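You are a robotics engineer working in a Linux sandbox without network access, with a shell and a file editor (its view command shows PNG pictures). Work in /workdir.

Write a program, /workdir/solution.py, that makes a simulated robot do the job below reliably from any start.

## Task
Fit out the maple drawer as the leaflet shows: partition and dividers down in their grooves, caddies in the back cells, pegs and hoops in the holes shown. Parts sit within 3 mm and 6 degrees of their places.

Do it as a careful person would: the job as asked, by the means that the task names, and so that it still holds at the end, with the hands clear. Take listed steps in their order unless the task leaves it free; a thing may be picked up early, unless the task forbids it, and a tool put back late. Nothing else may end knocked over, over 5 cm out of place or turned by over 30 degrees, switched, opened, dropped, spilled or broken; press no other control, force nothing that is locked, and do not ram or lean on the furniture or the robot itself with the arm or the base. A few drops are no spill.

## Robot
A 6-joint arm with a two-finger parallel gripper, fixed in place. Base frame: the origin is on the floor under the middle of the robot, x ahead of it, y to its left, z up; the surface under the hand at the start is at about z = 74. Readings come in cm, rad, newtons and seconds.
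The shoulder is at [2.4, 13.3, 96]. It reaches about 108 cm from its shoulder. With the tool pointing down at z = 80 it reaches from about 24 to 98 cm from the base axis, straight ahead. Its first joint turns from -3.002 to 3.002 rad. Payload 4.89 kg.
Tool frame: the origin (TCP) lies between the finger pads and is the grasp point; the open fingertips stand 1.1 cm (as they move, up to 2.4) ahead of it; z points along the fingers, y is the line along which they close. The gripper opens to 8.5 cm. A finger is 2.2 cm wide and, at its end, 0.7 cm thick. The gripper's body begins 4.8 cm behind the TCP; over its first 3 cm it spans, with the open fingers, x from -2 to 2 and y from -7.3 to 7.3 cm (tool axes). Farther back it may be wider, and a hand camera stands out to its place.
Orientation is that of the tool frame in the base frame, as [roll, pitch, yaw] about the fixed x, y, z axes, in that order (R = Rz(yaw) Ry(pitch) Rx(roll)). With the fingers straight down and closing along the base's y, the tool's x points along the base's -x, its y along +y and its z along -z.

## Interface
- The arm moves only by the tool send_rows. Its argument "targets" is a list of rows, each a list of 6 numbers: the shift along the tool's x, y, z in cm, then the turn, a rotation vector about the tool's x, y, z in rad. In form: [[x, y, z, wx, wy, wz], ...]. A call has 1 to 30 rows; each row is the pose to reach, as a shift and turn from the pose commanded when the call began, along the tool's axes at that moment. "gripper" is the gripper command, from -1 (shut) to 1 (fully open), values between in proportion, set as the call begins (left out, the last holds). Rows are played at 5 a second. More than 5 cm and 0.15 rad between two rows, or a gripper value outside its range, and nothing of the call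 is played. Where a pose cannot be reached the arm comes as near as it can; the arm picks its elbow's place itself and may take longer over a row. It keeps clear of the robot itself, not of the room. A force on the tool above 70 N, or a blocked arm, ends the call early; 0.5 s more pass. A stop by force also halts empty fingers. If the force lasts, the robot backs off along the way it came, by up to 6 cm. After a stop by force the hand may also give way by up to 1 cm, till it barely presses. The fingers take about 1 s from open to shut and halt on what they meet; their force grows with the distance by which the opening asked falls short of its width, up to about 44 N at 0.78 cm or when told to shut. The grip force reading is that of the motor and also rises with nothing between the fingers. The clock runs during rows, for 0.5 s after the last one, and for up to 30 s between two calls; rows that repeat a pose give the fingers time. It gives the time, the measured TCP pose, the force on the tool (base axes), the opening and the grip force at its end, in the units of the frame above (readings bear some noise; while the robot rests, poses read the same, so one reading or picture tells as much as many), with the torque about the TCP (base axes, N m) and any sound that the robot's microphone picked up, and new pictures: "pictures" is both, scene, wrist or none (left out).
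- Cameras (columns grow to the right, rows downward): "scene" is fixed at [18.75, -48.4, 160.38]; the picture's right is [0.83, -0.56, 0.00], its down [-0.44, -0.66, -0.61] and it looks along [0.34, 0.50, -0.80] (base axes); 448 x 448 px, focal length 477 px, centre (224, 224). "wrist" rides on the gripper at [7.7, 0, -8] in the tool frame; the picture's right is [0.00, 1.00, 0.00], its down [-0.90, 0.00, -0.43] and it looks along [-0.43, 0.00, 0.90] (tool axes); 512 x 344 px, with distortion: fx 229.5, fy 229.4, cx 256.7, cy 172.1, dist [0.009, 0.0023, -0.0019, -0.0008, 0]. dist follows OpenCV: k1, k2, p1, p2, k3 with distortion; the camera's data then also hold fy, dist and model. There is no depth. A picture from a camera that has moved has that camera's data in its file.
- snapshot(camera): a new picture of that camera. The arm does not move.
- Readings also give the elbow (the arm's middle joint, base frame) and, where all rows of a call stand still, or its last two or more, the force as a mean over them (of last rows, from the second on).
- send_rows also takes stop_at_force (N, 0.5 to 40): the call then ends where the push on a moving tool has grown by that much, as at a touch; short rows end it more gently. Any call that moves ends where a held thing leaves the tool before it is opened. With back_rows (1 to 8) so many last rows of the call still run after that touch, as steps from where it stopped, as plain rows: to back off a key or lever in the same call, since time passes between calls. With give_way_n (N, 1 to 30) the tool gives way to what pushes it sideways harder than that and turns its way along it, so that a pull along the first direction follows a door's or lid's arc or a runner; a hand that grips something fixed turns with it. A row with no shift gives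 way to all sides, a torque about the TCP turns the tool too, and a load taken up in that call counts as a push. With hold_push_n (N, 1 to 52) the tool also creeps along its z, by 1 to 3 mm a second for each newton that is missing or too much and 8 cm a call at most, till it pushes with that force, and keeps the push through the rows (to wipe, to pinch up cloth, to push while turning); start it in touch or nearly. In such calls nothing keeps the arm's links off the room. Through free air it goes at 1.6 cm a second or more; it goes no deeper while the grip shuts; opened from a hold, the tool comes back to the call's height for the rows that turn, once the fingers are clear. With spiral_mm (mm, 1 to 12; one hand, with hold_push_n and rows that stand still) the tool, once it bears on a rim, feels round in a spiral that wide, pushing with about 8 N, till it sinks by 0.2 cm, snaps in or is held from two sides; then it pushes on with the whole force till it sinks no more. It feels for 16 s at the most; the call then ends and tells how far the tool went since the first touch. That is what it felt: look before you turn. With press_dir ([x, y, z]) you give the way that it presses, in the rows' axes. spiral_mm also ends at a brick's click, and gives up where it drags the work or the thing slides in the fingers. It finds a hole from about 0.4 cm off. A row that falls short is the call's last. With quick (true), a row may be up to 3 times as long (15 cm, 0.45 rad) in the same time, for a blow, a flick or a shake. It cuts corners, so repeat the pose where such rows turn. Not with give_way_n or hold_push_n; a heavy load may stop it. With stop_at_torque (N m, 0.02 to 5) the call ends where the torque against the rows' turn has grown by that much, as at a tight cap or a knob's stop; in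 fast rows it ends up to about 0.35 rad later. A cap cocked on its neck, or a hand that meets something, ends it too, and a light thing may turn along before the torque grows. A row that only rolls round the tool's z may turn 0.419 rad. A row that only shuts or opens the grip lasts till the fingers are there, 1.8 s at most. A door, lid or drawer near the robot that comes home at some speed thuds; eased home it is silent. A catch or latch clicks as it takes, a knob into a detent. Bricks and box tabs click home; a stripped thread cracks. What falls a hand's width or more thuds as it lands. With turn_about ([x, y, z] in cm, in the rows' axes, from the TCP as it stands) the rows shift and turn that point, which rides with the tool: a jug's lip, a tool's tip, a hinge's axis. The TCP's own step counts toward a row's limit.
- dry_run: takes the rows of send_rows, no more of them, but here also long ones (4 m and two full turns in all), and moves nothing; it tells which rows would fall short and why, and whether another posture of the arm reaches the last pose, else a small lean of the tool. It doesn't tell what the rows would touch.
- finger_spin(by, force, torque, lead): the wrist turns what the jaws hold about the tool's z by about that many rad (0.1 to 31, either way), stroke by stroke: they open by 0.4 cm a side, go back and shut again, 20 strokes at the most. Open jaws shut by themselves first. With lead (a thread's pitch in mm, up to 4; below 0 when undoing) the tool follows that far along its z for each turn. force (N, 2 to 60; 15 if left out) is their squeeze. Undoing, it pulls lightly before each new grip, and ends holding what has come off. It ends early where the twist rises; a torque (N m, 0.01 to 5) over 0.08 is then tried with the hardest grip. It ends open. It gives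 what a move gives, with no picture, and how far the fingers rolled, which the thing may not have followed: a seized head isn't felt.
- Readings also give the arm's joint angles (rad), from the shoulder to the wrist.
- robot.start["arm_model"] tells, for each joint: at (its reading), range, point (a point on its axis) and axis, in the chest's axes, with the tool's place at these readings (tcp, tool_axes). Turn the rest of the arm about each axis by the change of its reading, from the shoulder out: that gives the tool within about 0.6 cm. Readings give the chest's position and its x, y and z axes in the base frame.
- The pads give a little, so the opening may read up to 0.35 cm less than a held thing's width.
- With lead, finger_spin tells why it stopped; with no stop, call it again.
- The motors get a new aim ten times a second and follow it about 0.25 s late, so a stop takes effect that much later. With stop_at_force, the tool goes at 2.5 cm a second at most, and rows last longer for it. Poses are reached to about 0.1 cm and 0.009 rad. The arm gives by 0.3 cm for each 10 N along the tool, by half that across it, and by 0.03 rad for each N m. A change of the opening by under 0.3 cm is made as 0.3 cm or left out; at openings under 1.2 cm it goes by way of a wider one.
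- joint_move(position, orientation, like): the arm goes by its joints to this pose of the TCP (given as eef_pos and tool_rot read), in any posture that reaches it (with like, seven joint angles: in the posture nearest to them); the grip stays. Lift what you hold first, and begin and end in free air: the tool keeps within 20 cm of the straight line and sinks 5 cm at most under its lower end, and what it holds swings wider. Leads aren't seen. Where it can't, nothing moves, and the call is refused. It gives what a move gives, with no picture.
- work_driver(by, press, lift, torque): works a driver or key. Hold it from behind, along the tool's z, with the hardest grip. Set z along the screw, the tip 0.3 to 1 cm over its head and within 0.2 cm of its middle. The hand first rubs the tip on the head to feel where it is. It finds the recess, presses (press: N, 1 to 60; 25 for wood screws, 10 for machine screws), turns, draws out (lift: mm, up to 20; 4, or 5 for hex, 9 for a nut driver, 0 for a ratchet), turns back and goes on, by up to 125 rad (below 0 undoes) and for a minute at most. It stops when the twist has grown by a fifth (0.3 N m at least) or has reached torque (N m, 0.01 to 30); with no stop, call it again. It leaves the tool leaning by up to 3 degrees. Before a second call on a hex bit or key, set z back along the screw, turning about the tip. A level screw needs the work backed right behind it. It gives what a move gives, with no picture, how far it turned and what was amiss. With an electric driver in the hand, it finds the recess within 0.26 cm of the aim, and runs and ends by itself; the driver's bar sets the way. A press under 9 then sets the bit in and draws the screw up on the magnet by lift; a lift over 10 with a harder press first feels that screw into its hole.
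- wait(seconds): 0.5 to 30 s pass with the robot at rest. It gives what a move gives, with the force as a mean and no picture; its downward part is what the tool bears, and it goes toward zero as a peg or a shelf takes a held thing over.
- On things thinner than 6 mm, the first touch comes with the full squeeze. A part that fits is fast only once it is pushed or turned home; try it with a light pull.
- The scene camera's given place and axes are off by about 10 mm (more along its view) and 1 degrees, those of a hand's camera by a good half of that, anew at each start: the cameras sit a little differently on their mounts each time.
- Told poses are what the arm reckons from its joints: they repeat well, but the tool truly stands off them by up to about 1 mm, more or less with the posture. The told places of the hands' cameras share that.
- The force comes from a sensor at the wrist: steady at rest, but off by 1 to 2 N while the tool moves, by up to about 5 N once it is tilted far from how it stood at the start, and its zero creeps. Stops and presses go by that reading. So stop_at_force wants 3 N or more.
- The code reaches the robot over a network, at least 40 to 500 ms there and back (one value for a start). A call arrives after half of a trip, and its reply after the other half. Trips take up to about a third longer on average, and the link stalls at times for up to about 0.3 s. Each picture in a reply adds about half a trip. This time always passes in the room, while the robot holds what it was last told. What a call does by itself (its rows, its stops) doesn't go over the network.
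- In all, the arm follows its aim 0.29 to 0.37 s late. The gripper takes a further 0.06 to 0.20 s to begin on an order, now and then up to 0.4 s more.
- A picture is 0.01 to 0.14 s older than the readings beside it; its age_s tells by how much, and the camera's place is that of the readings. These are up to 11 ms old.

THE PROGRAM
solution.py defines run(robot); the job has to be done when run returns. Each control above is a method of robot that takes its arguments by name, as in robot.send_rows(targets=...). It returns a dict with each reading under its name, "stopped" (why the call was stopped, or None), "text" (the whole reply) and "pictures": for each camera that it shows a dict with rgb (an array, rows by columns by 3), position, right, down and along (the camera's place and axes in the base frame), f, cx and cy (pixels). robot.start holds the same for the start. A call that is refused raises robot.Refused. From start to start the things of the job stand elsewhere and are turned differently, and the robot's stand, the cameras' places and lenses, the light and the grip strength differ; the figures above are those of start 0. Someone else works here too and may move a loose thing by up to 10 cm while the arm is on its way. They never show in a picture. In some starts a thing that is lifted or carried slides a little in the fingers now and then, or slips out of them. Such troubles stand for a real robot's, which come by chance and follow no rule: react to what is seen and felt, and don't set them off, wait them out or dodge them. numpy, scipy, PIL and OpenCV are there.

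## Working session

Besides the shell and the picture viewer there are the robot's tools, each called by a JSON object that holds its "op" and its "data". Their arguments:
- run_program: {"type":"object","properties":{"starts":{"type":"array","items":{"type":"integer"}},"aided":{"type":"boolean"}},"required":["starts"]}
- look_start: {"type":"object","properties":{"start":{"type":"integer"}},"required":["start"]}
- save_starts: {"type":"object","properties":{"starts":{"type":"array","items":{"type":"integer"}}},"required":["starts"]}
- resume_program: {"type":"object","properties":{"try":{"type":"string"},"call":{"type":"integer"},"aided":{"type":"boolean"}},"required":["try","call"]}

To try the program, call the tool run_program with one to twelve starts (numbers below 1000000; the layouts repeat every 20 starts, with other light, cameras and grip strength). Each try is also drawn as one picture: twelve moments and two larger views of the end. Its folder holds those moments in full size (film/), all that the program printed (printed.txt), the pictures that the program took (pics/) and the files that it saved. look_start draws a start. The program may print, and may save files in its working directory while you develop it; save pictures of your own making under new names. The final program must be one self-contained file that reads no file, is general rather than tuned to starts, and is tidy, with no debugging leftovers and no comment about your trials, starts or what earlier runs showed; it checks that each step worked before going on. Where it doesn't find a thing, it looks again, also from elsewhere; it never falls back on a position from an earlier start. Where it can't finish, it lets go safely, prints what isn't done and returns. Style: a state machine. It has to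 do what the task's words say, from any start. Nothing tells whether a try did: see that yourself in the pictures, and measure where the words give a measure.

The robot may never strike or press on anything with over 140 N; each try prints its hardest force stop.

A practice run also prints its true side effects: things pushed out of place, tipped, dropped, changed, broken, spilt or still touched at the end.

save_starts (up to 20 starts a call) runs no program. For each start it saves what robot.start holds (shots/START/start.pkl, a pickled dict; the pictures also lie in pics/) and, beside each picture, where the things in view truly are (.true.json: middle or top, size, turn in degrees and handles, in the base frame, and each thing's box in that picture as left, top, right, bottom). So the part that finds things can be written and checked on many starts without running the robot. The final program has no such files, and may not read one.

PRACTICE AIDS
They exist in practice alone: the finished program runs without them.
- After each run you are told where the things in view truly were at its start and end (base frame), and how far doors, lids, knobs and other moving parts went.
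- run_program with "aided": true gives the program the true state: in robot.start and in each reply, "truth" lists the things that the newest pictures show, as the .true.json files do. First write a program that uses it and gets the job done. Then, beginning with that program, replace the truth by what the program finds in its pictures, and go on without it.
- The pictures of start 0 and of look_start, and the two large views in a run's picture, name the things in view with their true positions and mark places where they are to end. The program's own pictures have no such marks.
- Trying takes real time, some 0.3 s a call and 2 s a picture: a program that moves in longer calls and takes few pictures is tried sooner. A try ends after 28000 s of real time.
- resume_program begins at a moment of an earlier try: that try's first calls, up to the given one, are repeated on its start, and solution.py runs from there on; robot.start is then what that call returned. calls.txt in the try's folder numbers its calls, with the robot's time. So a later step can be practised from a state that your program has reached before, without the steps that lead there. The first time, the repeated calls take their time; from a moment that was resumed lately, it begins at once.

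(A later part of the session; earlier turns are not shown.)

View /workdir/dev/t.png

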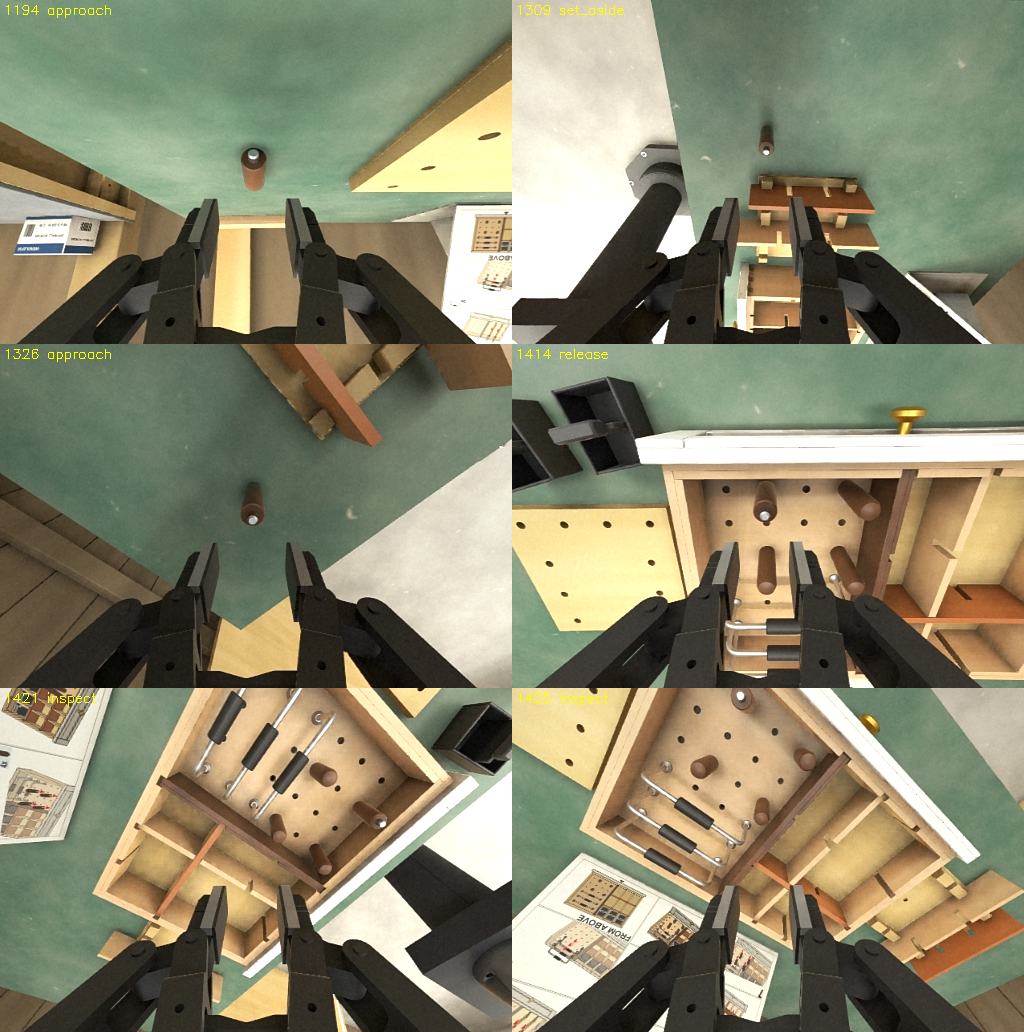

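```bash
cd /workdir; sed -n 75,211p src/b2_shapes.py; cat src/d_fit.py
```

```text
    def __init__(self, boxes=(), rods=(), gap=0.45, core=0.2, pivot=None):
        self.core = core
        slabs, edges, skin, self.rods, self.corners = [], [], [], [], []
        for low, high, *pose in boxes:
            pose = pose[0] if pose else Frame()
            middle, half = pose(np.add(low, high) / 2), np.abs(np.subtract(high, low)) / 2
            slabs.append([[*n, n @ middle, h] for n, h in zip(pose.R.T, half)] * 2)
            self.corners.append(pose(list(itertools.product(*zip(low, high)))))
            for axis, signs in itertools.product(range(3), itertools.product((-1, 1), repeat=2)):
                along, first, second = np.roll(pose.R.T, -axis, 0)
                length, *sides = np.roll(half, -axis)
                first, second = first * signs[0], second * signs[1]
                corner = middle + first * sides[0] + second * sides[1]
                ends = corner - along * length, corner + along * length
                edges += [[point, along, first, second] for point in spaced(*ends, gap, 0.15)]
            ticks = [np.linspace(a, b, 2 + int(abs(b - a) / 1.3)) for a, b in zip(low, high)]
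            grid = np.stack(np.meshgrid(*ticks), -1).reshape(-1, 3)
            skin += list(pose(grid[((grid == low) | (grid == high)).any(1)]))
        for start, end, radius in rods:
            start, end = np.array(start, float), np.array(end, float)
            axis, middle = unit(end - start), (start + end) / 2
            first, second = across(axis)
            spokes = [first * np.cos(a) + second * np.sin(a) for a in np.arange(20) * np.pi / 10]
            slabs.append([[*axis, axis @ middle, norm(end - start) / 2]]
                         + [[*n, n @ middle, 0.97 * radius] for n in spokes[:10:2]])
            for centre, out in ((start, -axis), (end, axis)):
                edges += [[centre + radius * n, cross(axis, n), n, out] for n in spokes if radius > 0.5]
            skin += [p + radius * n for p in spaced(start, end, max(0.6, radius))
                     for n in spokes[::2 if radius > 0.5 else 5]]
            self.rods.append((spaced(start, end, gap, 0.2), axis, radius))
        self.solid = Solid(slabs)
        point, along, first, second = np.array(edges).transpose(1, 0, 2)
        sharp = ((self.solid.distance(point + 0.06 * (first - second)) > 0)
                 & (self.solid.distance(point + 0.06 * (second - first)) > 0))
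        self.edges = point[sharp], along[sharp]
        self.skin = np.array(skin)
        self.middle, self.size = (self.skin.min(0) + self.skin.max(0)) / 2, np.ptp(self.skin, axis=0)
        self.foot, self.pivot = self.middle - self.size[2] / 2 * UP, np.array(pivot or self.middle)
        self.radii = norm(self.size * (1 - np.eye(3))) / 3

    def turned(self, axes):
        """The pose that turns the shape about its pivot."""
        return Frame(self.pivot - axes @ self.pivot, axes)

    def lying(self, axes):
        """The pose with these axes that has the shape's middle over the origin and its lowest point at zero."""
        return Frame(-axes @ self.middle - ((self.skin - self.middle) @ axes[2]).min() * UP, axes)

    def probes(self):
        """A few points deeper in the shape than its core, and a few on its edges and wires with their directions."""
        random = np.random.default_rng(0)
        cloud = self.middle + self.size * random.uniform(-0.5, 0.5, (6000, 3))
        wires = [(line, np.tile(axis, (len(line), 1))) for line, axis, radius in self.rods if radius < 0.5]
        points, directions = map(np.concatenate, zip(self.edges, *wires))
        chosen = scattered(points, 40)
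        inner = cloud[self.solid.distance(cloud) < -self.core]
        return inner[scattered(inner, 20)], points[chosen], directions[chosen]

    def outline(self, eye):
        """Points on the edges and contours seen from the eye, and their directions."""
        points, directions = [self.edges[0]], [self.edges[1]]
        for line, axis, radius in self.rods:
            ray = cross(axis, cross(eye - line[0], axis))
            lean = min(radius / max(norm(ray), 1e-6), 1.0)
            for side in (-1, 1):
                points.append(line + radius * (side * np.sqrt(1 - lean ** 2) * cross(axis, unit(ray))
                                               + lean * unit(ray)))
                directions.append(np.tile(axis, (len(line), 1)))
        points, directions = np.concatenate(points), np.concatenate(directions)
        seen = self.solid.first_hit(eye, points) >= 1
        return points[seen], directions[seen]


def blocks(xs, ys, zs):
    """Boxes for all combinations of the spans (from, to, from, to, ...) along the three axes."""
    spans = [list(zip(cuts[::2], cuts[1::2])) for cuts in (xs, ys, zs)]
    return [tuple(zip(*box)) for box in itertools.product(*spans)]


def mirrored(*cuts):
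    return [-cut for cut in cuts[::-1]] + list(cuts)


def strut(start, end, half_x, half_width):
    """A box between two points (y, z) of the tool's closing plane."""
    (y0, z0), (y1, z1) = start, end
    pose = Frame([0, y0, z0], turn([np.arctan2(z1 - z0, y1 - y0), 0, 0]))
    return (-half_x, -0.3, -half_width), (half_x, np.hypot(y1 - y0, z1 - z0) + 0.3, half_width), pose


@functools.lru_cache(None)
def hand_shape(width):
    """The gripper, the camera and the wrist in the tool frame."""
    tip, half = tip_reach(width), width / 2
    boxes = [((7.0, -1.8, -12.0), (10.4, 1.8, -8.0)), ((3.0, -0.9, -13.5), (8.0, 0.9, -10.0)),
             ((-5.9, -2.0, -12.0), (-3.0, 2.0, -7.4)), ((-2.0, -3.7, -8.0), (2.0, 3.7, -4.8))]
    for side in (-1, 1):
        joint, knuckle = (side * (half + 2.5), tip - 5.1), (side * (5.5 + 0.085 * width), -6.3 - 0.28 * width)
        boxes += [((-1.1, side * half, tip - 3.8), (1.1, side * (half + 0.72), tip)),
                  strut((side * (half + 0.7), tip - 2.7), joint, 1.1, 0.55), strut(joint, knuckle, 1.4, 0.65),
                  strut((side * (half + 0.8), tip - 4.4), (side * 1.3, -7.7), 2.0, 0.7)]
    return Shape(boxes, [((0, 0, -7.3), (0, 0, -19), 4.0), ((0, 0, -19), (0, 0, -29), 5.0)], gap=9.0)


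# Each part's frame has its origin in the middle of its top or handle, z up.
PARTITION = Shape(blocks(mirrored(13), (-0.6, 0.2), (-6, 0)) + blocks(mirrored(3.93, 4.87, 13), (0.2, 0.6), (-6, 0)))
LONG_DIVIDER = Shape(blocks(mirrored(13), mirrored(0.4), (-5.6, -2.8))
                     + blocks(mirrored(3.93, 4.87, 13), mirrored(0.4), (-2.8, 0)))
CROSS_DIVIDER = Shape(blocks(mirrored(9.8), mirrored(0.4), (-2.8, 0))
                      + blocks(mirrored(2.73, 3.67, 9.8), mirrored(0.4), (-5.6, -2.8)))
CADDY = Shape(blocks(mirrored(2.63), mirrored(3.38, 3.63), (-7.4, -3.6))
              + blocks(mirrored(2.38, 2.63), mirrored(3.63), (-7.4, -3.6))
              + blocks(mirrored(2.63), mirrored(3.63), (-7.4, -7.1))
              + blocks(mirrored(2.35), mirrored(0.2), (-7.2, -1.75))
              + blocks(mirrored(1.7), mirrored(0.53), (-1.75, -0.05)), gap=0.35, core=0.06)
HOOP = Shape(rods=[((-2.2, 0, 0), (2.2, 0, 0), 0.73)] + [
    ((s * a[0], 0, a[1]), (s * b[0], 0, b[1]), radius) for s in (-1, 1) for a, b, radius in (
        ((2.2, 0), (5.2, 0), 0.23), ((5.2, 0), (6.08, -0.37), 0.23), ((6.08, -0.37), (6.45, -1.25), 0.23),
        ((6.45, -1.25), (6.45, -6.97), 0.23), ((6.45, -6.97), (6.45, -7.22), 0.76),
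        ((6.45, -7.22), (6.45, -8.12), 0.25))], gap=0.35, core=0.35, pivot=(0, 0, 0))
HOOP_PINS = np.array([(-6.45, 0, -8.12), (6.45, 0, -8.12)])
PEG = Shape(rods=[((0, 0, -0.25), (0, 0, -0.85), 0.8), ((0, 0, -0.65), (0, 0, -6.56), 0.98),
                  ((0, 0, -6.56), (0, 0, -7.5), 0.3)], gap=0.3, core=0.35, pivot=(0, 0, -3.4))

RIM = 5.08
DRAWER = Shape(blocks(mirrored(13.21), (-8.96, 29.75), (-2.2, -1)) + blocks(mirrored(12.51), (-8.96, 8.98), (-1, 0))
               + blocks(mirrored(14.01), (-10.45, -8.96, 29.75, 30.54), (-2.2, RIM))
               + blocks(mirrored(13.21, 14.01), (-8.96, 29.75), (-2.2, RIM))
               + blocks(mirrored(12.51, 13.21), (-8.96, 9.01, 10.28, 16.06, 16.94, 22.46, 23.34, 29.07), (-1, RIM))
               + blocks(mirrored(3.96, 4.83, 13.21), (29.07, 29.75), (-1, RIM))
               + blocks((-15.82, -14.01), (-11.39, 31.49), (-2.2, 6.22)), gap=0.8)
HOLES = np.array([(4.0 * (row - 2.5), 4.3 * (column - 1.5), 0) for row in range(6) for column in range(4)])
RACK = Shape(blocks(mirrored(8.5), mirrored(10.4), (0, 0.8))
             + blocks(mirrored(6.1, 7.9), mirrored(0.57, 3.63, 4.77, 7.83, 8.97, 10.4), (0.8, 2.3)), gap=0.8)
HOOP_BOARD = Shape(blocks(mirrored(9.8), mirrored(9.8), (0, 1.5)), gap=0.8)
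LEAFLET = Shape([((0, -21, 0), (0.2, 21, 30.3), Frame(R=turn([0, np.pi / 6, 0])))], gap=1.5, core=0.04)

def edge_strength(view, slopes, nx, ny):
    """How fast the colour changes along a normal, and how much that looks like an edge across it."""
    crossing = norm(slopes[..., :3] * nx + slopes[..., 3:6] * ny)
    running = norm(slopes[..., :3] * ny - slopes[..., 3:6] * nx)
    return crossing, np.maximum(crossing - 1.5 * running - view.grain, 0) / slopes[..., 6]


def edge_profile(view, pixels, normals, reach):
    """The edge strength at half-pixel steps along each point's normal."""
    steps = np.arange(-reach, reach + 0.1, 0.5)
    slopes = sample(view.slopes, pixels[:, None] + steps[:, None] * normals[:, None])
    return steps, *edge_strength(view, slopes, normals[:, :1, None], normals[:, 1:, None])


def seen_outline(view, shape, pose, screen):
    """The outline points that the view shows, in the shape's frame, with their pixels and normals."""
    eye = view.camera.p
    points, directions = shape.outline(pose.local(eye))
    world = pose(points)
    pixels = view.project(world)
    along = view.project(pose(points + 0.05 * directions)) - pixels
    keep = view.shows(pixels) & (view.camera.local(world)[:, 2] > 3)
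    keep &= norm(along) > 0.012 * view.focal[0] / norm(world - eye)
    keep[keep] = screen.first_hit(eye, world[keep]) >= 1
    return points[keep], pixels[keep], unit(along[keep])[:, ::-1] * [1, -1]


def edge_hits(views, shape, pose, screen, flatness=0.0):
    """For each outline point, from 0 to 1: how well it lies on an edge. With a flatness, only where it runs across."""
    hits = []
    for view in views:
        _, pixels, normals = seen_outline(view, shape, pose, screen)
        flat = np.abs(normals[:, 1]) >= flatness
        steps, crossing, strength = edge_profile(view, pixels[flat], normals[flat], 2.0)
        peak = crossing.argmax(1)
        hits += list(np.minimum(strength[np.arange(len(peak)), peak] / 0.04, 1) * (np.abs(steps[peak]) < 1.2))
    return np.array(hits)


def edge_support(views, shape, pose, screen=Solid()):
    """The share of a shape's outline that lies on edges of the pictures."""
    hits = edge_hits(views, shape, pose, screen)
    return hits.sum() / max(len(hits), 25)


def fit_edges(views, shape, pose, spread, reaches=(6, 3, 2), screen=Solid(), swivel=np.zeros(6)):
    """Move a shape till its outline lies on the pictures' edges.

    `spread` is how far it is likely to be from the given pose, along and about its own axes.
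    `swivel` is a further shift and turn in one that it may well have made.
    """
    expected, stiffness = pose, np.linalg.inv(np.diag(np.maximum(spread, 1e-4) ** 2) + np.outer(swivel, swivel))
    for reach in reaches:
        slopes, offsets, weights = [np.zeros((0, 6))], [[]], [[]]
        for view in views:
            points, pixels, normals = seen_outline(view, shape, pose, screen)
            steps, crossing, strength = edge_profile(view, pixels, normals, reach + 0.5)
            before, here, after = crossing[:, :-2], crossing[:, 1:-1], crossing[:, 2:]
            merit = np.sqrt(strength[:, 1:-1]) * ((here > before) & (here >= after))
            merit *= np.exp(-0.7 * (steps[1:-1] / reach) ** 2)
            best = np.arange(len(points)), merit.argmax(1)
            fraction = (before - after)[best] / np.minimum((before - 2 * here + after)[best], -1e-6)
            offsets.append(steps[1:-1][best[1]] + 0.25 * np.clip(fraction, -1, 1))
            weights.append(np.minimum(merit[best] ** 2 / 0.06, 1))
            slopes.append(np.stack([((view.project(pose.nudged(step)(points)) - pixels) * normals).sum(1) / 1e-3
                                    for step in 1e-3 * np.eye(6)], 1))
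        slopes, offsets, weights = map(np.concatenate, (slopes, offsets, weights))
        step, pull = np.zeros(6), pose.step_to(expected)
        for scale in np.geomspace(reach, max(0.5, reach / 4), 6):
            trust = weights / (1 + ((offsets - slopes @ step) / scale) ** 2) ** 2
            weighted = slopes.T * trust
            step = np.linalg.solve(weighted @ slopes + stiffness, weighted @ offsets + stiffness @ pull)
        pose = pose.nudged(step)
    return pose
```

```bash
cd /workdir; cat src/f_search.py; sed -n 1,75p src/c_camera.py
```

```text
# ------------------------------------------------------------------------------ finding things

TABLE_COLOUR = (0, 0, 0), (0.05, 0.045, 0.3)
QUARTER_TURNS = [turn(np.pi / 2 * np.array(steps)) for steps in
                 ((0, 0, 0), (1, 0, 0), (-1, 0, 0), (0, 1, 0), (0, -1, 0), (2, 0, 0))]
HALF_TURNS = [np.eye(3)] + [turn(np.pi * axis) for axis in np.eye(3)[::-1]]


class Clues:
    """What one picture holds beyond the known things: how far it sees, and where its other edges are."""

    def __init__(self, view, things):
        self.view, self.camera = view, view.camera
        screen, eye = sum((shape.solid.placed(pose) for shape, pose in things), Solid()), view.camera.p
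        pixels = np.stack(np.meshgrid(*[np.arange(1.5, side, 4) for side in view.size]), -1)
        depth = 100 * screen.first_hit(eye, eye + 100 * view.rays(pixels).reshape(-1, 3))
        self.depth = cv2.resize(depth.reshape(pixels.shape[:2]), view.size, interpolation=cv2.INTER_NEAREST) * view.free
        known = np.zeros_like(view.free)
        for shape, pose in things:
            _, pixels, normals = seen_outline(view, shape, pose, screen)
            for step in range(-4, 5):
                known[self.cells(pixels + step * normals[:, ::-1] * [1, -1])] = 1
        fresh = view.free > cv2.dilate(known, np.ones((3, 3), np.uint8))
        self.edge_gaps = np.array([self.gaps_to_edges(slant, fresh) for slant in np.arange(8) * np.pi / 8])

    def cells(self, pixels):
        columns, rows = np.moveaxis(np.clip(pixels + 0.5, 0, self.view.size - 1).astype(np.int32), -1, 0)
        return rows, columns

    def gaps_to_edges(self, slant, fresh):
        """Each pixel's distance, in quarter pixels, to an edge that runs at this angle."""
        normal = np.float32([-np.sin(slant), np.cos(slant)])
        crossing, strength = edge_strength(self.view, self.view.slopes, *normal)
        sides = [cv2.warpAffine(crossing, np.c_[np.eye(2), side * normal], self.view.size) for side in (-1, 1)]
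        strength = strength * fresh * (crossing >= np.maximum(*sides))
        gaps = [cv2.distanceTransform(np.uint8(strength < least), cv2.DIST_L2, 3) + extra
                for least, extra in ((0.03, 0), (0.012, 1))]
        return np.uint8(np.minimum(4 * np.minimum(*gaps), 255))

    def locate(self, points):
        """The pixels of points, their depths, and whether they would be seen."""
        local = (points - np.float32(self.camera.p)) @ np.float32(self.camera.R)
        depth = np.maximum(local[..., 2], 1)
        pixels = self.view.distort(local[..., :2] / depth[..., None]) * np.float32(self.view.focal)
        cells = self.cells(pixels + np.float32(self.view.centre))
        return local, cells, (depth > 3) & (depth < self.depth[cells] + 0.3)

    def colour_votes(self, likeness, points):
        _, cells, seen = self.locate(points)
        return likeness[cells] * seen

    def edge_votes(self, points, directions, slack):
        local, cells, seen = self.locate(points)
        way = directions @ np.float32(self.camera.R)
        way = way[..., :2] * local[..., 2:] - local[..., :2] * way[..., 2:]
        sector = np.int32(np.arctan2(way[..., 1], way[..., 0]) * (8 / np.pi) + 8.5) % 8
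        reach = 4 * (1.2 + slack * self.view.focal[0] / np.maximum(local[..., 2], 3))
        return (np.maximum(1 - self.edge_gaps[(sector, *cells)] / reach, 0) - 0.3) * seen


def likeness(view, colour, pixels=None):
    """Per pixel, from -1 to 1: how like it is to a colour, given as mean and spread beside the table's."""
    mean, spread = np.float32(colour)
    colours = view.colours if pixels is None else sample(view.colours, pixels)
    return np.clip(1.3 - (((colours - view.lens.green - mean) / spread) ** 2).sum(-1) / 5, -1, 1)


def colour_share(views, kind, pose, screen):
    """From -1 to 1: how well the pictures have a kind's colour where a thing of that kind would be."""
    points, votes = pose(kind.shape.probes[0]), []
    for view in views:
        pixels = view.project(points)
        seen = view.shows(pixels) & (screen.first_hit(view.camera.p, points) >= 1)
        votes += list(likeness(view, kind.colour, pixels[seen & (view.camera.local(points)[:, 2] > 3)]))
    return sum(votes) / max(len(votes), 1)


class Search:
    """Looks for things of one kind in several pictures, by scoring and improving many guessed poses."""

    def __init__(self, clues, kind, fallen=False):
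        self.clues, self.kind, self.shape, self.fallen = clues, kind, kind.shape, fallen
        likes = [np.float16(likeness(clue.view, kind.colour)) for clue in clues]
        self.news = [np.where((clue.depth < 100) & (like > 0), 0.5 * like, like) for clue, like in zip(clues, likes)]
        inner, edge, self.directions = map(np.float32, self.shape.probes)
        self.inner, self.edge = inner - np.float32(self.shape.pivot), edge - np.float32(self.shape.pivot)

    def scores(self, pivots, axes, slack):
        total = np.zeros(len(pivots))
        for batch in np.array_split(np.arange(len(pivots)), 1 + len(pivots) // 3000):
            back, place = np.float32(axes[batch]).transpose(0, 2, 1), np.float32(pivots[batch, None])
            inner, edge, directions = self.inner @ back + place, self.edge @ back + place, self.directions @ back
            total[batch] = np.minimum(edge[..., 2].min(1) - TABLE_Z + slack, 0)
            for clue, colour in zip(self.clues, self.news):
                votes = clue.colour_votes(colour, inner)
                near = votes.any(1)
                total[batch[near]] += (votes[near].mean(1, dtype=float)
                                       + 2 * clue.edge_votes(edge[near], directions[near], slack).mean(1))
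        return total

    def guesses(self, cloud, count):
        """Poses that put the shape on those points of the cloud where the pictures agree on its colour."""
        votes = sum(clue.colour_votes(colour, cloud) for clue, colour in zip(self.clues, self.news))
        chance = np.clip(np.float64(votes) - 0.5, 1e-3, 2) ** 2
        seeds = cloud[RANDOM.choice(len(cloud), count, p=chance / chance.sum())]
        stances = np.array(QUARTER_TURNS if self.fallen else [axes for axes, _ in self.kind.stances])
        stance = RANDOM.integers(len(stances), size=count)
        tilts = RANDOM.normal(size=(count, 3)) * RANDOM.choice([0.03, 0.2, 0.6], (count, 1)) * self.fallen
        axes = (Rotation.from_rotvec(RANDOM.uniform(-np.pi, np.pi, (count, 1)) * UP)
                * Rotation.from_rotvec(tilts)).as_matrix() @ stances[stance]
        pivots = seeds - np.einsum("nij,nj->ni", axes, RANDOM.choice(self.inner, count))
        if not self.fallen:
            pivots[:, 2] = np.array([TABLE_Z + rise + self.shape.lying(turned)(self.shape.pivot)[2]
                                      for turned, rise in self.kind.stances])[stance]
        return pivots, axes

    def improved(self, pivots, axes, slack, brood=12):
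        """Each pose, or the best of some slightly different ones."""
        steps = RANDOM.normal(size=(len(pivots), brood, 6)) * slack * (np.arange(brood) / brood)[:, None]
        steps[..., 3:] /= self.shape.radii if self.fallen else max(self.shape.size) / 3
        steps *= 1 if self.fallen else [1, 1, 0, 0, 0, 1]
        turns = Rotation.from_rotvec(steps[..., 3:].reshape(-1, 3)).as_matrix().reshape(-1, brood, 3, 3)
        pivots, axes = pivots[:, None] + steps[..., :3], axes[:, None] @ turns if self.fallen else turns @ axes[:, None]
        scores = self.scores(pivots.reshape(-1, 3), axes.reshape(-1, 3, 3), slack).reshape(-1, brood)
        best = np.arange(len(scores)), scores.argmax(1)
        return pivots[best], axes[best], scores[best]

    def distinct(self, pivots, axes, scores, count):
        """The best poses that differ from each other."""
        spans, kept = axes.transpose(0, 2, 1) * self.shape.size[:, None] / 2, []
        for index in np.argsort(-scores)[:20 * count]:
            swings = np.minimum(norm(spans[kept] - spans[index]), norm(spans[kept] + spans[index])).max(1)
            if len(kept) < count and np.maximum(norm(pivots[kept] - pivots[index]), swings).min(initial=99) > 1.4:
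                kept.append(index)
        return pivots[kept], axes[kept]

    def candidates(self, cloud):
        pivots, axes = self.guesses(np.float32(cloud), 30000 if self.fallen else 14000)
        pivots, axes = self.distinct(pivots, axes, self.scores(pivots, axes, 1.3), 200)
        for slack, count in ((1.3, 150), (1.0, 100), (0.7, 60), (0.5, 30), (0.3, 20), (0.2, 12)):
            for _ in range(4 if self.fallen else 2):
                pivots, axes, scores = self.improved(pivots, axes, slack)
            pivots, axes = self.distinct(pivots, axes, scores, count)
        return [Frame(pivot - turned @ self.shape.pivot, turned) for pivot, turned in zip(pivots, axes)]


class Table:
    """The green table top, as a grid of points."""

    def __init__(self, views):
        self.points = np.stack(np.meshgrid(np.arange(0.0, 140), np.arange(-90.0, 90), [TABLE_Z]), -1)[:, :, 0]
        votes = 0
        for view in views:
            pixels = view.project(self.points)
            votes = votes + likeness(view, TABLE_COLOUR, pixels) * view.shows(pixels)
        self.top = ndimage.binary_opening(votes > 0.7, np.ones((4, 4)))
        self.low, self.high = self.points[self.top, :2].min(0), self.points[self.top, :2].max(0)

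    def holds(self, points, margin=3):
        """Whether points are over the table; the margin allows for parts of it that glare or are hidden."""
        return ((points[..., :2] > self.low - margin) & (points[..., :2] < self.high + margin)).all(-1)

    def cloud(self, around, reach):
        """Random points in the space just over the table and within reach; only those near a point if given."""
        low, high = self.low, self.high
        if around is not None:
            low, high = around[:2] - 20, around[:2] + 20
        points = RANDOM.uniform((*low, TABLE_Z + 0.3), (*high, TABLE_Z + 10), (100000, 3))
        inside = self.holds(points) & (norm(points[:, :2]) < reach)
        return points[inside] if inside.any() else points

    def add(self, things):
        """Count as top what these things hide of it. What is left out then is its edge and things of no concern."""
        skin = np.concatenate([pose(shape.skin)[:, :2] for shape, pose in things])
        hidden = cKDTree(skin).query(self.points[..., :2])[0] < 4
        self.top = ndimage.binary_closing(self.top | hidden, iterations=3) & self.holds(self.points, 0)

    def room(self, points):
        """How far the top reaches around each point."""
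        return sample(np.float32(ndimage.distance_transform_edt(self.top)), points[:, :2] - self.points[0, 0, :2])

# ------------------------------------------------------------------------------ pictures

class Lens:
    """What is learnt about the hand camera: how it sits off its told pose, and how it sees the table's green."""

    def __init__(self):
        self.mount, self.green = np.zeros(6), np.zeros(3, np.float32)


class View:
    """One picture of the hand camera."""

    def __init__(self, reply, lens):
        data = reply["pictures"]["wrist"]
        self.rgb = np.asarray(data["rgb"])
        self.lens = lens
        self.width = reply["width"]
        self.tool = tool_pose(reply)
        left, _, right = np.linalg.svd(np.array([data["right"], data["down"], data["along"]]).T)
        self.told = Frame(data["position"], left @ right)
        self.focal = np.array([data["f"], data.get("fy", data["f"])])
        self.centre = np.array([data["cx"], data["cy"]])
        self.dist = np.array(data.get("dist", np.zeros(5)), float)
        self.size = np.array(self.rgb.shape[1::-1])

    @property
    def camera(self):
        return self.told.nudged(self.lens.mount)

    def distort(self, xy):
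        k1, k2, p1, p2, k3 = self.dist
        x, y = xy[..., 0], xy[..., 1]
        r2 = np.minimum(x * x + y * y, 4.0)
        scale = 1 + r2 * (k1 + r2 * (k2 + r2 * k3))
        return np.stack([x * scale + 2 * p1 * x * y + p2 * (r2 + 2 * x * x),
                         y * scale + 2 * p2 * x * y + p1 * (r2 + 2 * y * y)], -1)

    def project(self, points):
        local = self.camera.local(points)
        return self.distort(local[..., :2] / np.maximum(local[..., 2:], 0.1)) * self.focal + self.centre

    def rays(self, pixels):
        """The directions of these pixels, scaled to a depth of one."""
        xy = seen = (np.asarray(pixels, float) - self.centre) / self.focal
        for _ in range(3):
            xy = xy + seen - self.distort(xy)
        return np.concatenate([xy, np.ones_like(xy[..., :1])], -1) @ self.camera.R.T

    def on_plane(self, pixels, z):
        rays, eye = self.rays(pixels), self.camera.p
        return eye + rays * (z - eye[2]) / np.minimum(rays[..., 2:], -1e-3)

    def free(self):
        """Which pixels are not taken up by the fingers."""
        mask = np.ones(self.rgb.shape[:2], np.uint8)
        for corners in hand_shape(round(self.width, 1)).corners[4:]:
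            hull = cv2.convexHull(np.round(self.project(self.tool(corners))).astype(np.int32))
            cv2.fillConvexPoly(mask, hull, 0)
        mask[[0, -1]] = mask[:, [0, -1]] = 0
        return cv2.erode(mask, np.ones((5, 5), np.uint8))

    def shows(self, pixels):
        return sample(self.free, pixels) > 0

    def slopes(self):
        """Per pixel: the colours' slopes to the right and downward, and the brightness around it."""
        smooth = cv2.GaussianBlur(self.rgb.astype(np.float32), (0, 0), 0.7)
        brightness = cv2.GaussianBlur(smooth.mean(2), (0, 0), 2.0) + 25
        return np.dstack([cv2.Sobel(smooth, -1, 1, 0) / 8, cv2.Sobel(smooth, -1, 0, 1) / 8, brightness])

    def spots(self):
```

```bash
cd /workdir/dev; cat devlog.py tail.py lib.py vw.py w.py; sed -n 75,117p ../src/c_camera.py; ls ../runs | tr '\n' ' '; ls ../runs/023_start166
```

```text
# ---- development only
np.set_printoptions(precision=2, suppress=True, linewidth=250)
LOG = None
TRUTH = {}
def log(*a):
    global LOG
    LOG = LOG or open("log.txt", "w")
    print(*a, file=LOG, flush=True)
def nm(part):
    return {PARTITIONS: "partition", LONGS: "long", CROSSES: "cross", CADDIES: "caddy", HOOPS: "hoop", PEGS: "peg", FIXTURES[0]: "leaflet", FIXTURES[1]: "board"}[part.kind]
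def set_truth(reply):
    T = reply.get("truth", [])
    T = T["things"] if isinstance(T, dict) else T
    for t in T:
        TRUTH[(t["name"], tuple(t["centre"]))] = reply["clock"]
def terr(part, pose):
    p = pose(part.shape.middle)
    c = [(np.array(k[1]), t) for k, t in TRUTH.items() if nm(part) in k[0]]
    return p - min(c, key=lambda e: norm(e[0] - p) - 0.01 * e[1])[0] if c else np.zeros(3)


# ---- development only
import pickle, time, traceback
class Recorder:
    def __init__(s, robot):
        s._r = robot; s.start = robot.start; s.Refused = robot.Refused; s.tag = ""; s.n = -1
        s.k = 0; s.f = open("calls0.pks", "wb"); s.put("start", {}, robot.start)
    def put(s, name, kw, r):
        if s.f.tell() > 3e7: s.k += 1; s.f = open("calls%d.pks" % s.k, "wb")
        s.n += 1; pickle.dump((name, kw, r, s.tag), s.f); s.f.flush()
    def __getattr__(s, name):
        f = getattr(s._r, name)
        def call(**kw):
            try:
                r = f(**kw)
            except Exception as e:
                s.put(name, kw, {"refused": str(e)}); raise
            s.put(name, kw, r); return r
        return call
_run = run
def run(robot):
    try:
        _run(Recorder(robot))
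    except Exception:
        print(traceback.format_exc()[-900:])
import sys,glob,os,warnings; sys.path[:0]=['/workdir/dev']
from rec import load
for _f in ('a_base','b_arm','b2_shapes','c_camera','d_fit','e_drawer','f_search','g_world','h_plan','i_job'):
    if os.path.exists(f'/workdir/src/{_f}.py'): exec(compile(open(f'/workdir/src/{_f}.py').read(),_f+'.py','exec'))
exec(open('/workdir/dev/devlog.py').read()); LOG=sys.stdout
np.set_printoptions(precision=2,suppress=True,linewidth=200)
H24=np.array([[(i-2.5)*4.0,(1.5-j)*4.3,0] for i in range(6) for j in range(4)])
def calib(C):
    mount=np.zeros(6); b=[t for t in C[1][2]['truth'] if 'drawer' in t['name']][0]
    D=level(*b["centre"][:2],76.2,np.radians(b["yaw"]+90))@level(1.9,-10.05,0)
    idx=[i for i in range(45) if C[i][2].get('pictures') and C[i][3]=='partition:carry']
    V=[View(C[i][2],mount) for i in [1,2,3,4,5,6]+idx[:1]]; S=[dark_spots(v.rgb) for v in V]
    for gate in (1.6,.5,.4):
        G=D(H24); obs=[]
        for v,sp in zip(V,S):
            d=norm(G[:,None]-v.on_plane(sp[:,:2],D.p[2])[None]); m=np.where(d.min(1)<gate)[0]; obs.append((m,sp[d.argmin(1)[m],:2]))
        def res(x):
            mount[:]=x[4:]; G=level(*x[:4])(H24); return np.concatenate([(v.project(G[m])-h).ravel() for v,(m,h) in zip(V,obs)])
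        x=least_squares(res,np.r_[D.p,D.yaw,mount],loss='soft_l1',f_scale=.3).x; res(x); D=level(*x[:4])
    return mount,D
def overlay(v,items,sc=2,box=None,screen=None,mask=False,text='',gain=1):
    im=np.clip(v.rgb[:,:,::-1]*float(gain),0,255).astype(np.uint8)
    im=cv2.resize(im,None,fx=sc,fy=sc,interpolation=cv2.INTER_CUBIC)
    if mask:
        cs,_=cv2.findContours(cv2.resize(v.free,None,fx=sc,fy=sc,interpolation=0),cv2.RETR_LIST,cv2.CHAIN_APPROX_NONE); cv2.drawContours(im,cs,-1,(255,0,255),1)
    for k,(sh,p) in enumerate(items):
        _,px,_=seen_outline(v,sh,p,screen or Solid())
        for q in px: cv2.circle(im,tuple(np.round(((q+.5)*sc-.5)*8).astype(int).tolist()),8,[(0,255,0),(0,255,255),(255,255,0)][k%3],-1,cv2.LINE_AA,3)
    if box is not None:
        x,y,w,h=[int(b*sc) for b in box]; im=cv2.copyMakeBorder(im,h,h,w,w,0)[y+h:y+2*h,x+w:x+2*w].copy()
    cv2.putText(im,text,(3,14),0,.45,(0,255,255),1)
    return im
def sheet(ims,cols,name='/workdir/dev/t.png'):
    ims=list(ims)
    while len(ims)%cols: ims.append(ims[0]*0)
    cv2.imwrite(name,np.vstack([np.hstack(ims[i:i+cols]) for i in range(0,len(ims),cols)]))
def tpose(t):
    n=t['name']; y=np.radians(t['yaw']); c=t['centre']
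    if 'peg' in n and t['tilt']>45: return Frame(c,spin(y+np.pi/2)@turn([0,np.pi/2,0]))@Frame([0,0,3.75])
    return level(c[0],c[1],t['foot_top_z'][1]-0.72*('hoop' in n),y)
def tshape(t):
    n=t['name']
    for k,s in (('partition',PARTITION),('long',LONG_DIVIDER),('cross',CROSS_DIVIDER),('caddy',CADDY),('hoop',HOOP),('peg',PEG)):
        if k in n: return s
from lib import *
import functools
@functools.lru_cache(None)
def views(run):
    C=load(run); lens=Lens(); Vs=[]; last=C[0][2]
    for i,(n,k,r,t) in enumerate(C):
        if n=='send_rows' and 'clock' in r: last=r
        if 'wrist' in (r.get('pictures') or {}) and n!='start':
            v=View({**last,**r},lens); v.i,v.tag,v.t,v.truth=i,t,last['clock'],r.get('truth'); Vs.append(v)
    D=calibrate([v for v in Vs if v.tag in ('survey','calib')],lens)
    return Vs,D
def at(run,t):
    Vs,D=views(run); return min(Vs,key=lambda v:abs(v.t-t))
def filled(D,n=15):
    W=World(); W.drawer=D
    for s in SLOTS[:n]:
        p=Part(s.kind,D@s.pose); p.slot=s; W.parts.append(p)
    return W
from vw import *
import pickle,lib,time
class R: pass
def wrld(run):
    f=f'/workdir/dev/cache/{run}.pkl'; K=list(STOCK); os.makedirs('/workdir/dev/cache',exist_ok=True)
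    if not os.path.exists(f):
        Vs,D=views(run); V=[v for v in Vs if v.tag in ('survey','calib')]; W=World(); W.lens=V[0].lens; W.drawer=D; W.table=Table(V); W.update(V[:9])
        st=dict(load(run)[0][2]); st.pop('pictures',None)
        pickle.dump(([(K.index(p.kind),p.pose.p,p.pose.R) for p in W.parts],D.p,D.R,W.table.__dict__,st,W.lens.__dict__),open(f,'wb')); views.cache_clear()
    ps,p,R_,tb,st,ln=pickle.load(open(f,'rb')); W=World(); W.drawer=Frame(p,R_); W.table=Table.__new__(Table); W.table.__dict__=tb; W.lens.__dict__=ln
    W.parts=[Part(K[k],Frame(p,R_)) for k,p,R_ in ps]; W.find_rack(); W.table.add(W.things()); r=R(); r.start=st
    return W,Planner(Arm(r),W)
RUNS={s%20:'019_start%d'%s for s in range(124,136)}
def fill(W,n):
    for slot in SLOTS[:n]:
        if slot in [p.slot for p in W.parts if p.slot is slot]: continue
        part=min([p for p in W.parts if p.kind is slot.kind and not p.slot],key=lambda p:norm(p.middle-W.drawer.p)); part.pose=W.goals(slot)[0]; part.slot=slot
def top(W,extra=(),name='/workdir/dev/t.png',sc=6):
    im=np.full((145*sc,110*sc,3),255,np.uint8); P=lambda p:(int((p[0]-20)*sc),int((80-p[1])*sc))
    for q in W.table.points[W.table.top]: cv2.circle(im,P(q),sc//2,(220,245,220),-1)
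    for k,(sh,po) in enumerate(W.things()+list(extra)):
        for q in po(sh.skin): cv2.circle(im,P(q),1,(0,0,255) if k>=len(W.things()) else (int(np.clip((q[2]-74)*25,0,255)),0,0),-1)
    for x in range(20,130,10): cv2.putText(im,str(x),(P((x,0))[0],12),0,.4,(0,0,0))
    for y in range(-60,80,10): cv2.putText(im,str(y),(0,P((0,y))[1]),0,.4,(0,0,0))
    if name: cv2.imwrite(name,im)
    return im
if __name__=='__main__':
    lib.LOG=open('/dev/null','w')
    for run in sys.argv[1:]:
        t=time.time(); W,P=wrld(run); print(run,len(W.parts),W.drawer.p,'%.2f'%W.drawer.yaw,'%.0f'%(time.time()-t),flush=True)
    def spots(self):
        return dark_spots(self.rgb)

    def colours(self):
        """Per pixel, as logarithms: red over green, blue over green, and brightness."""
        red, green, blue = cv2.split(np.log(cv2.GaussianBlur(self.rgb.astype(np.float32), (0, 0), 1.0) + 6))
        return np.dstack([red - green, blue - green, (red + green + blue) / 3])

    def grain(self):
        return float(np.percentile(norm(self.slopes[::3, ::3, :3]), 35))


def sample(image, pixels):
    """Values of an image at fractional pixels of any array shape."""
    flat = pixels.reshape(-1, 2).astype(np.float32)
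    padded = np.concatenate([flat, np.zeros((-len(flat) % 1024, 2), np.float32)]).reshape(-1, 1024, 2)
    if not len(flat):
        return np.zeros(pixels.shape[:-1] + image.shape[2:], image.dtype)
    values = cv2.remap(image, padded, None, cv2.INTER_LINEAR, borderMode=cv2.BORDER_REPLICATE)
    return values.reshape((-1,) + image.shape[2:])[:len(flat)].reshape(pixels.shape[:-1] + image.shape[2:])


def dark_spots(rgb):
    """The centres of small dark spots on a lighter ground."""
    grey = rgb.astype(np.float32).mean(2)
    disc = cv2.getStructuringElement(cv2.MORPH_ELLIPSE, (21, 21))
    depth = 1 - grey / np.maximum(cv2.morphologyEx(cv2.GaussianBlur(grey, (0, 0), 1.0), cv2.MORPH_CLOSE, disc), 1)
    labels, _ = ndimage.label(depth > 0.25)
    spots = []
    for rows, columns in ndimage.find_objects(labels):
        top, bottom, left, right = rows.start - 2, rows.stop + 2, columns.start - 2, columns.stop + 2
        patch = depth[top:bottom, left:right]
        if min(top, left) < 0 or patch.shape != (bottom - top, right - left) or max(patch.shape) > 26:
            continue
        weight = np.clip((patch - 0.15) / max(0.7 * patch.max() - 0.15, 0.05), 0, 1)
        if max(weight[0].max(), weight[-1].max(), weight[:, 0].max(), weight[:, -1].max()) > 0.3:
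            continue
        ys, xs = np.mgrid[top:bottom, left:right]
        spots.append([np.average(xs, weights=weight), np.average(ys, weights=weight)])
    return np.array(spots).reshape(-1, 2)

002_start1 003_start0 004_start0 005_start100 005_start101 005_start102 005_start103 005_start104 005_start105 005_start106 005_start107 005_start108 005_start109 006_start0 007_start21 008_start28 008_start29 008_start30 008_start31 008_start32 008_start33 008_start34 008_start35 008_start36 008_start37 008_start38 008_start39 009_start40 009_start41 009_start42 009_start43 009_start44 009_start45 009_start46 009_start47 009_start48 009_start49 010_start50 010_start51 010_start52 010_start53 010_start54 010_start55 010_start56 010_start57 010_start58 010_start59 011_start61 012_start61 013_start60 013_start62 013_start63 013_start64 013_start65 013_start66 013_start67 013_start68 013_start69 013_start70 013_start71 013_start72 014_start73 014_start74 015_start75 015_start76 015_start77 015_start78 015_start79 015_start80 015_start81 015_start82 015_start83 015_start84 015_start85 015_start86 016_start3 017_start2 018_start120 018_start121 018_start122 018_start123 019_start124 019_start125 019_start126 019_start127 019_start128 019_start129 019_start130 019_start131 019_start132 019_start133 019_start134 019_start135 020_start136 020_start137 020_start138 020_start139 020_start140 020_start141 021_start142 021_start143 021_start144 021_start145 021_start146 021_start147 021_start148 021_start149 022_start150 022_start151 022_start152 022_start153 022_start154 022_start155 022_start156 022_start157 022_start158 022_start159 022_start160 022_start161 023_start162 023_start163 023_start164 023_start165 023_start166 023_start167 023_start168 023_start169 calls.txt
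calls0.pks
calls1.pks
calls2.pks
film
film.png
log.txt
pics
printed.txt
solution.py
```

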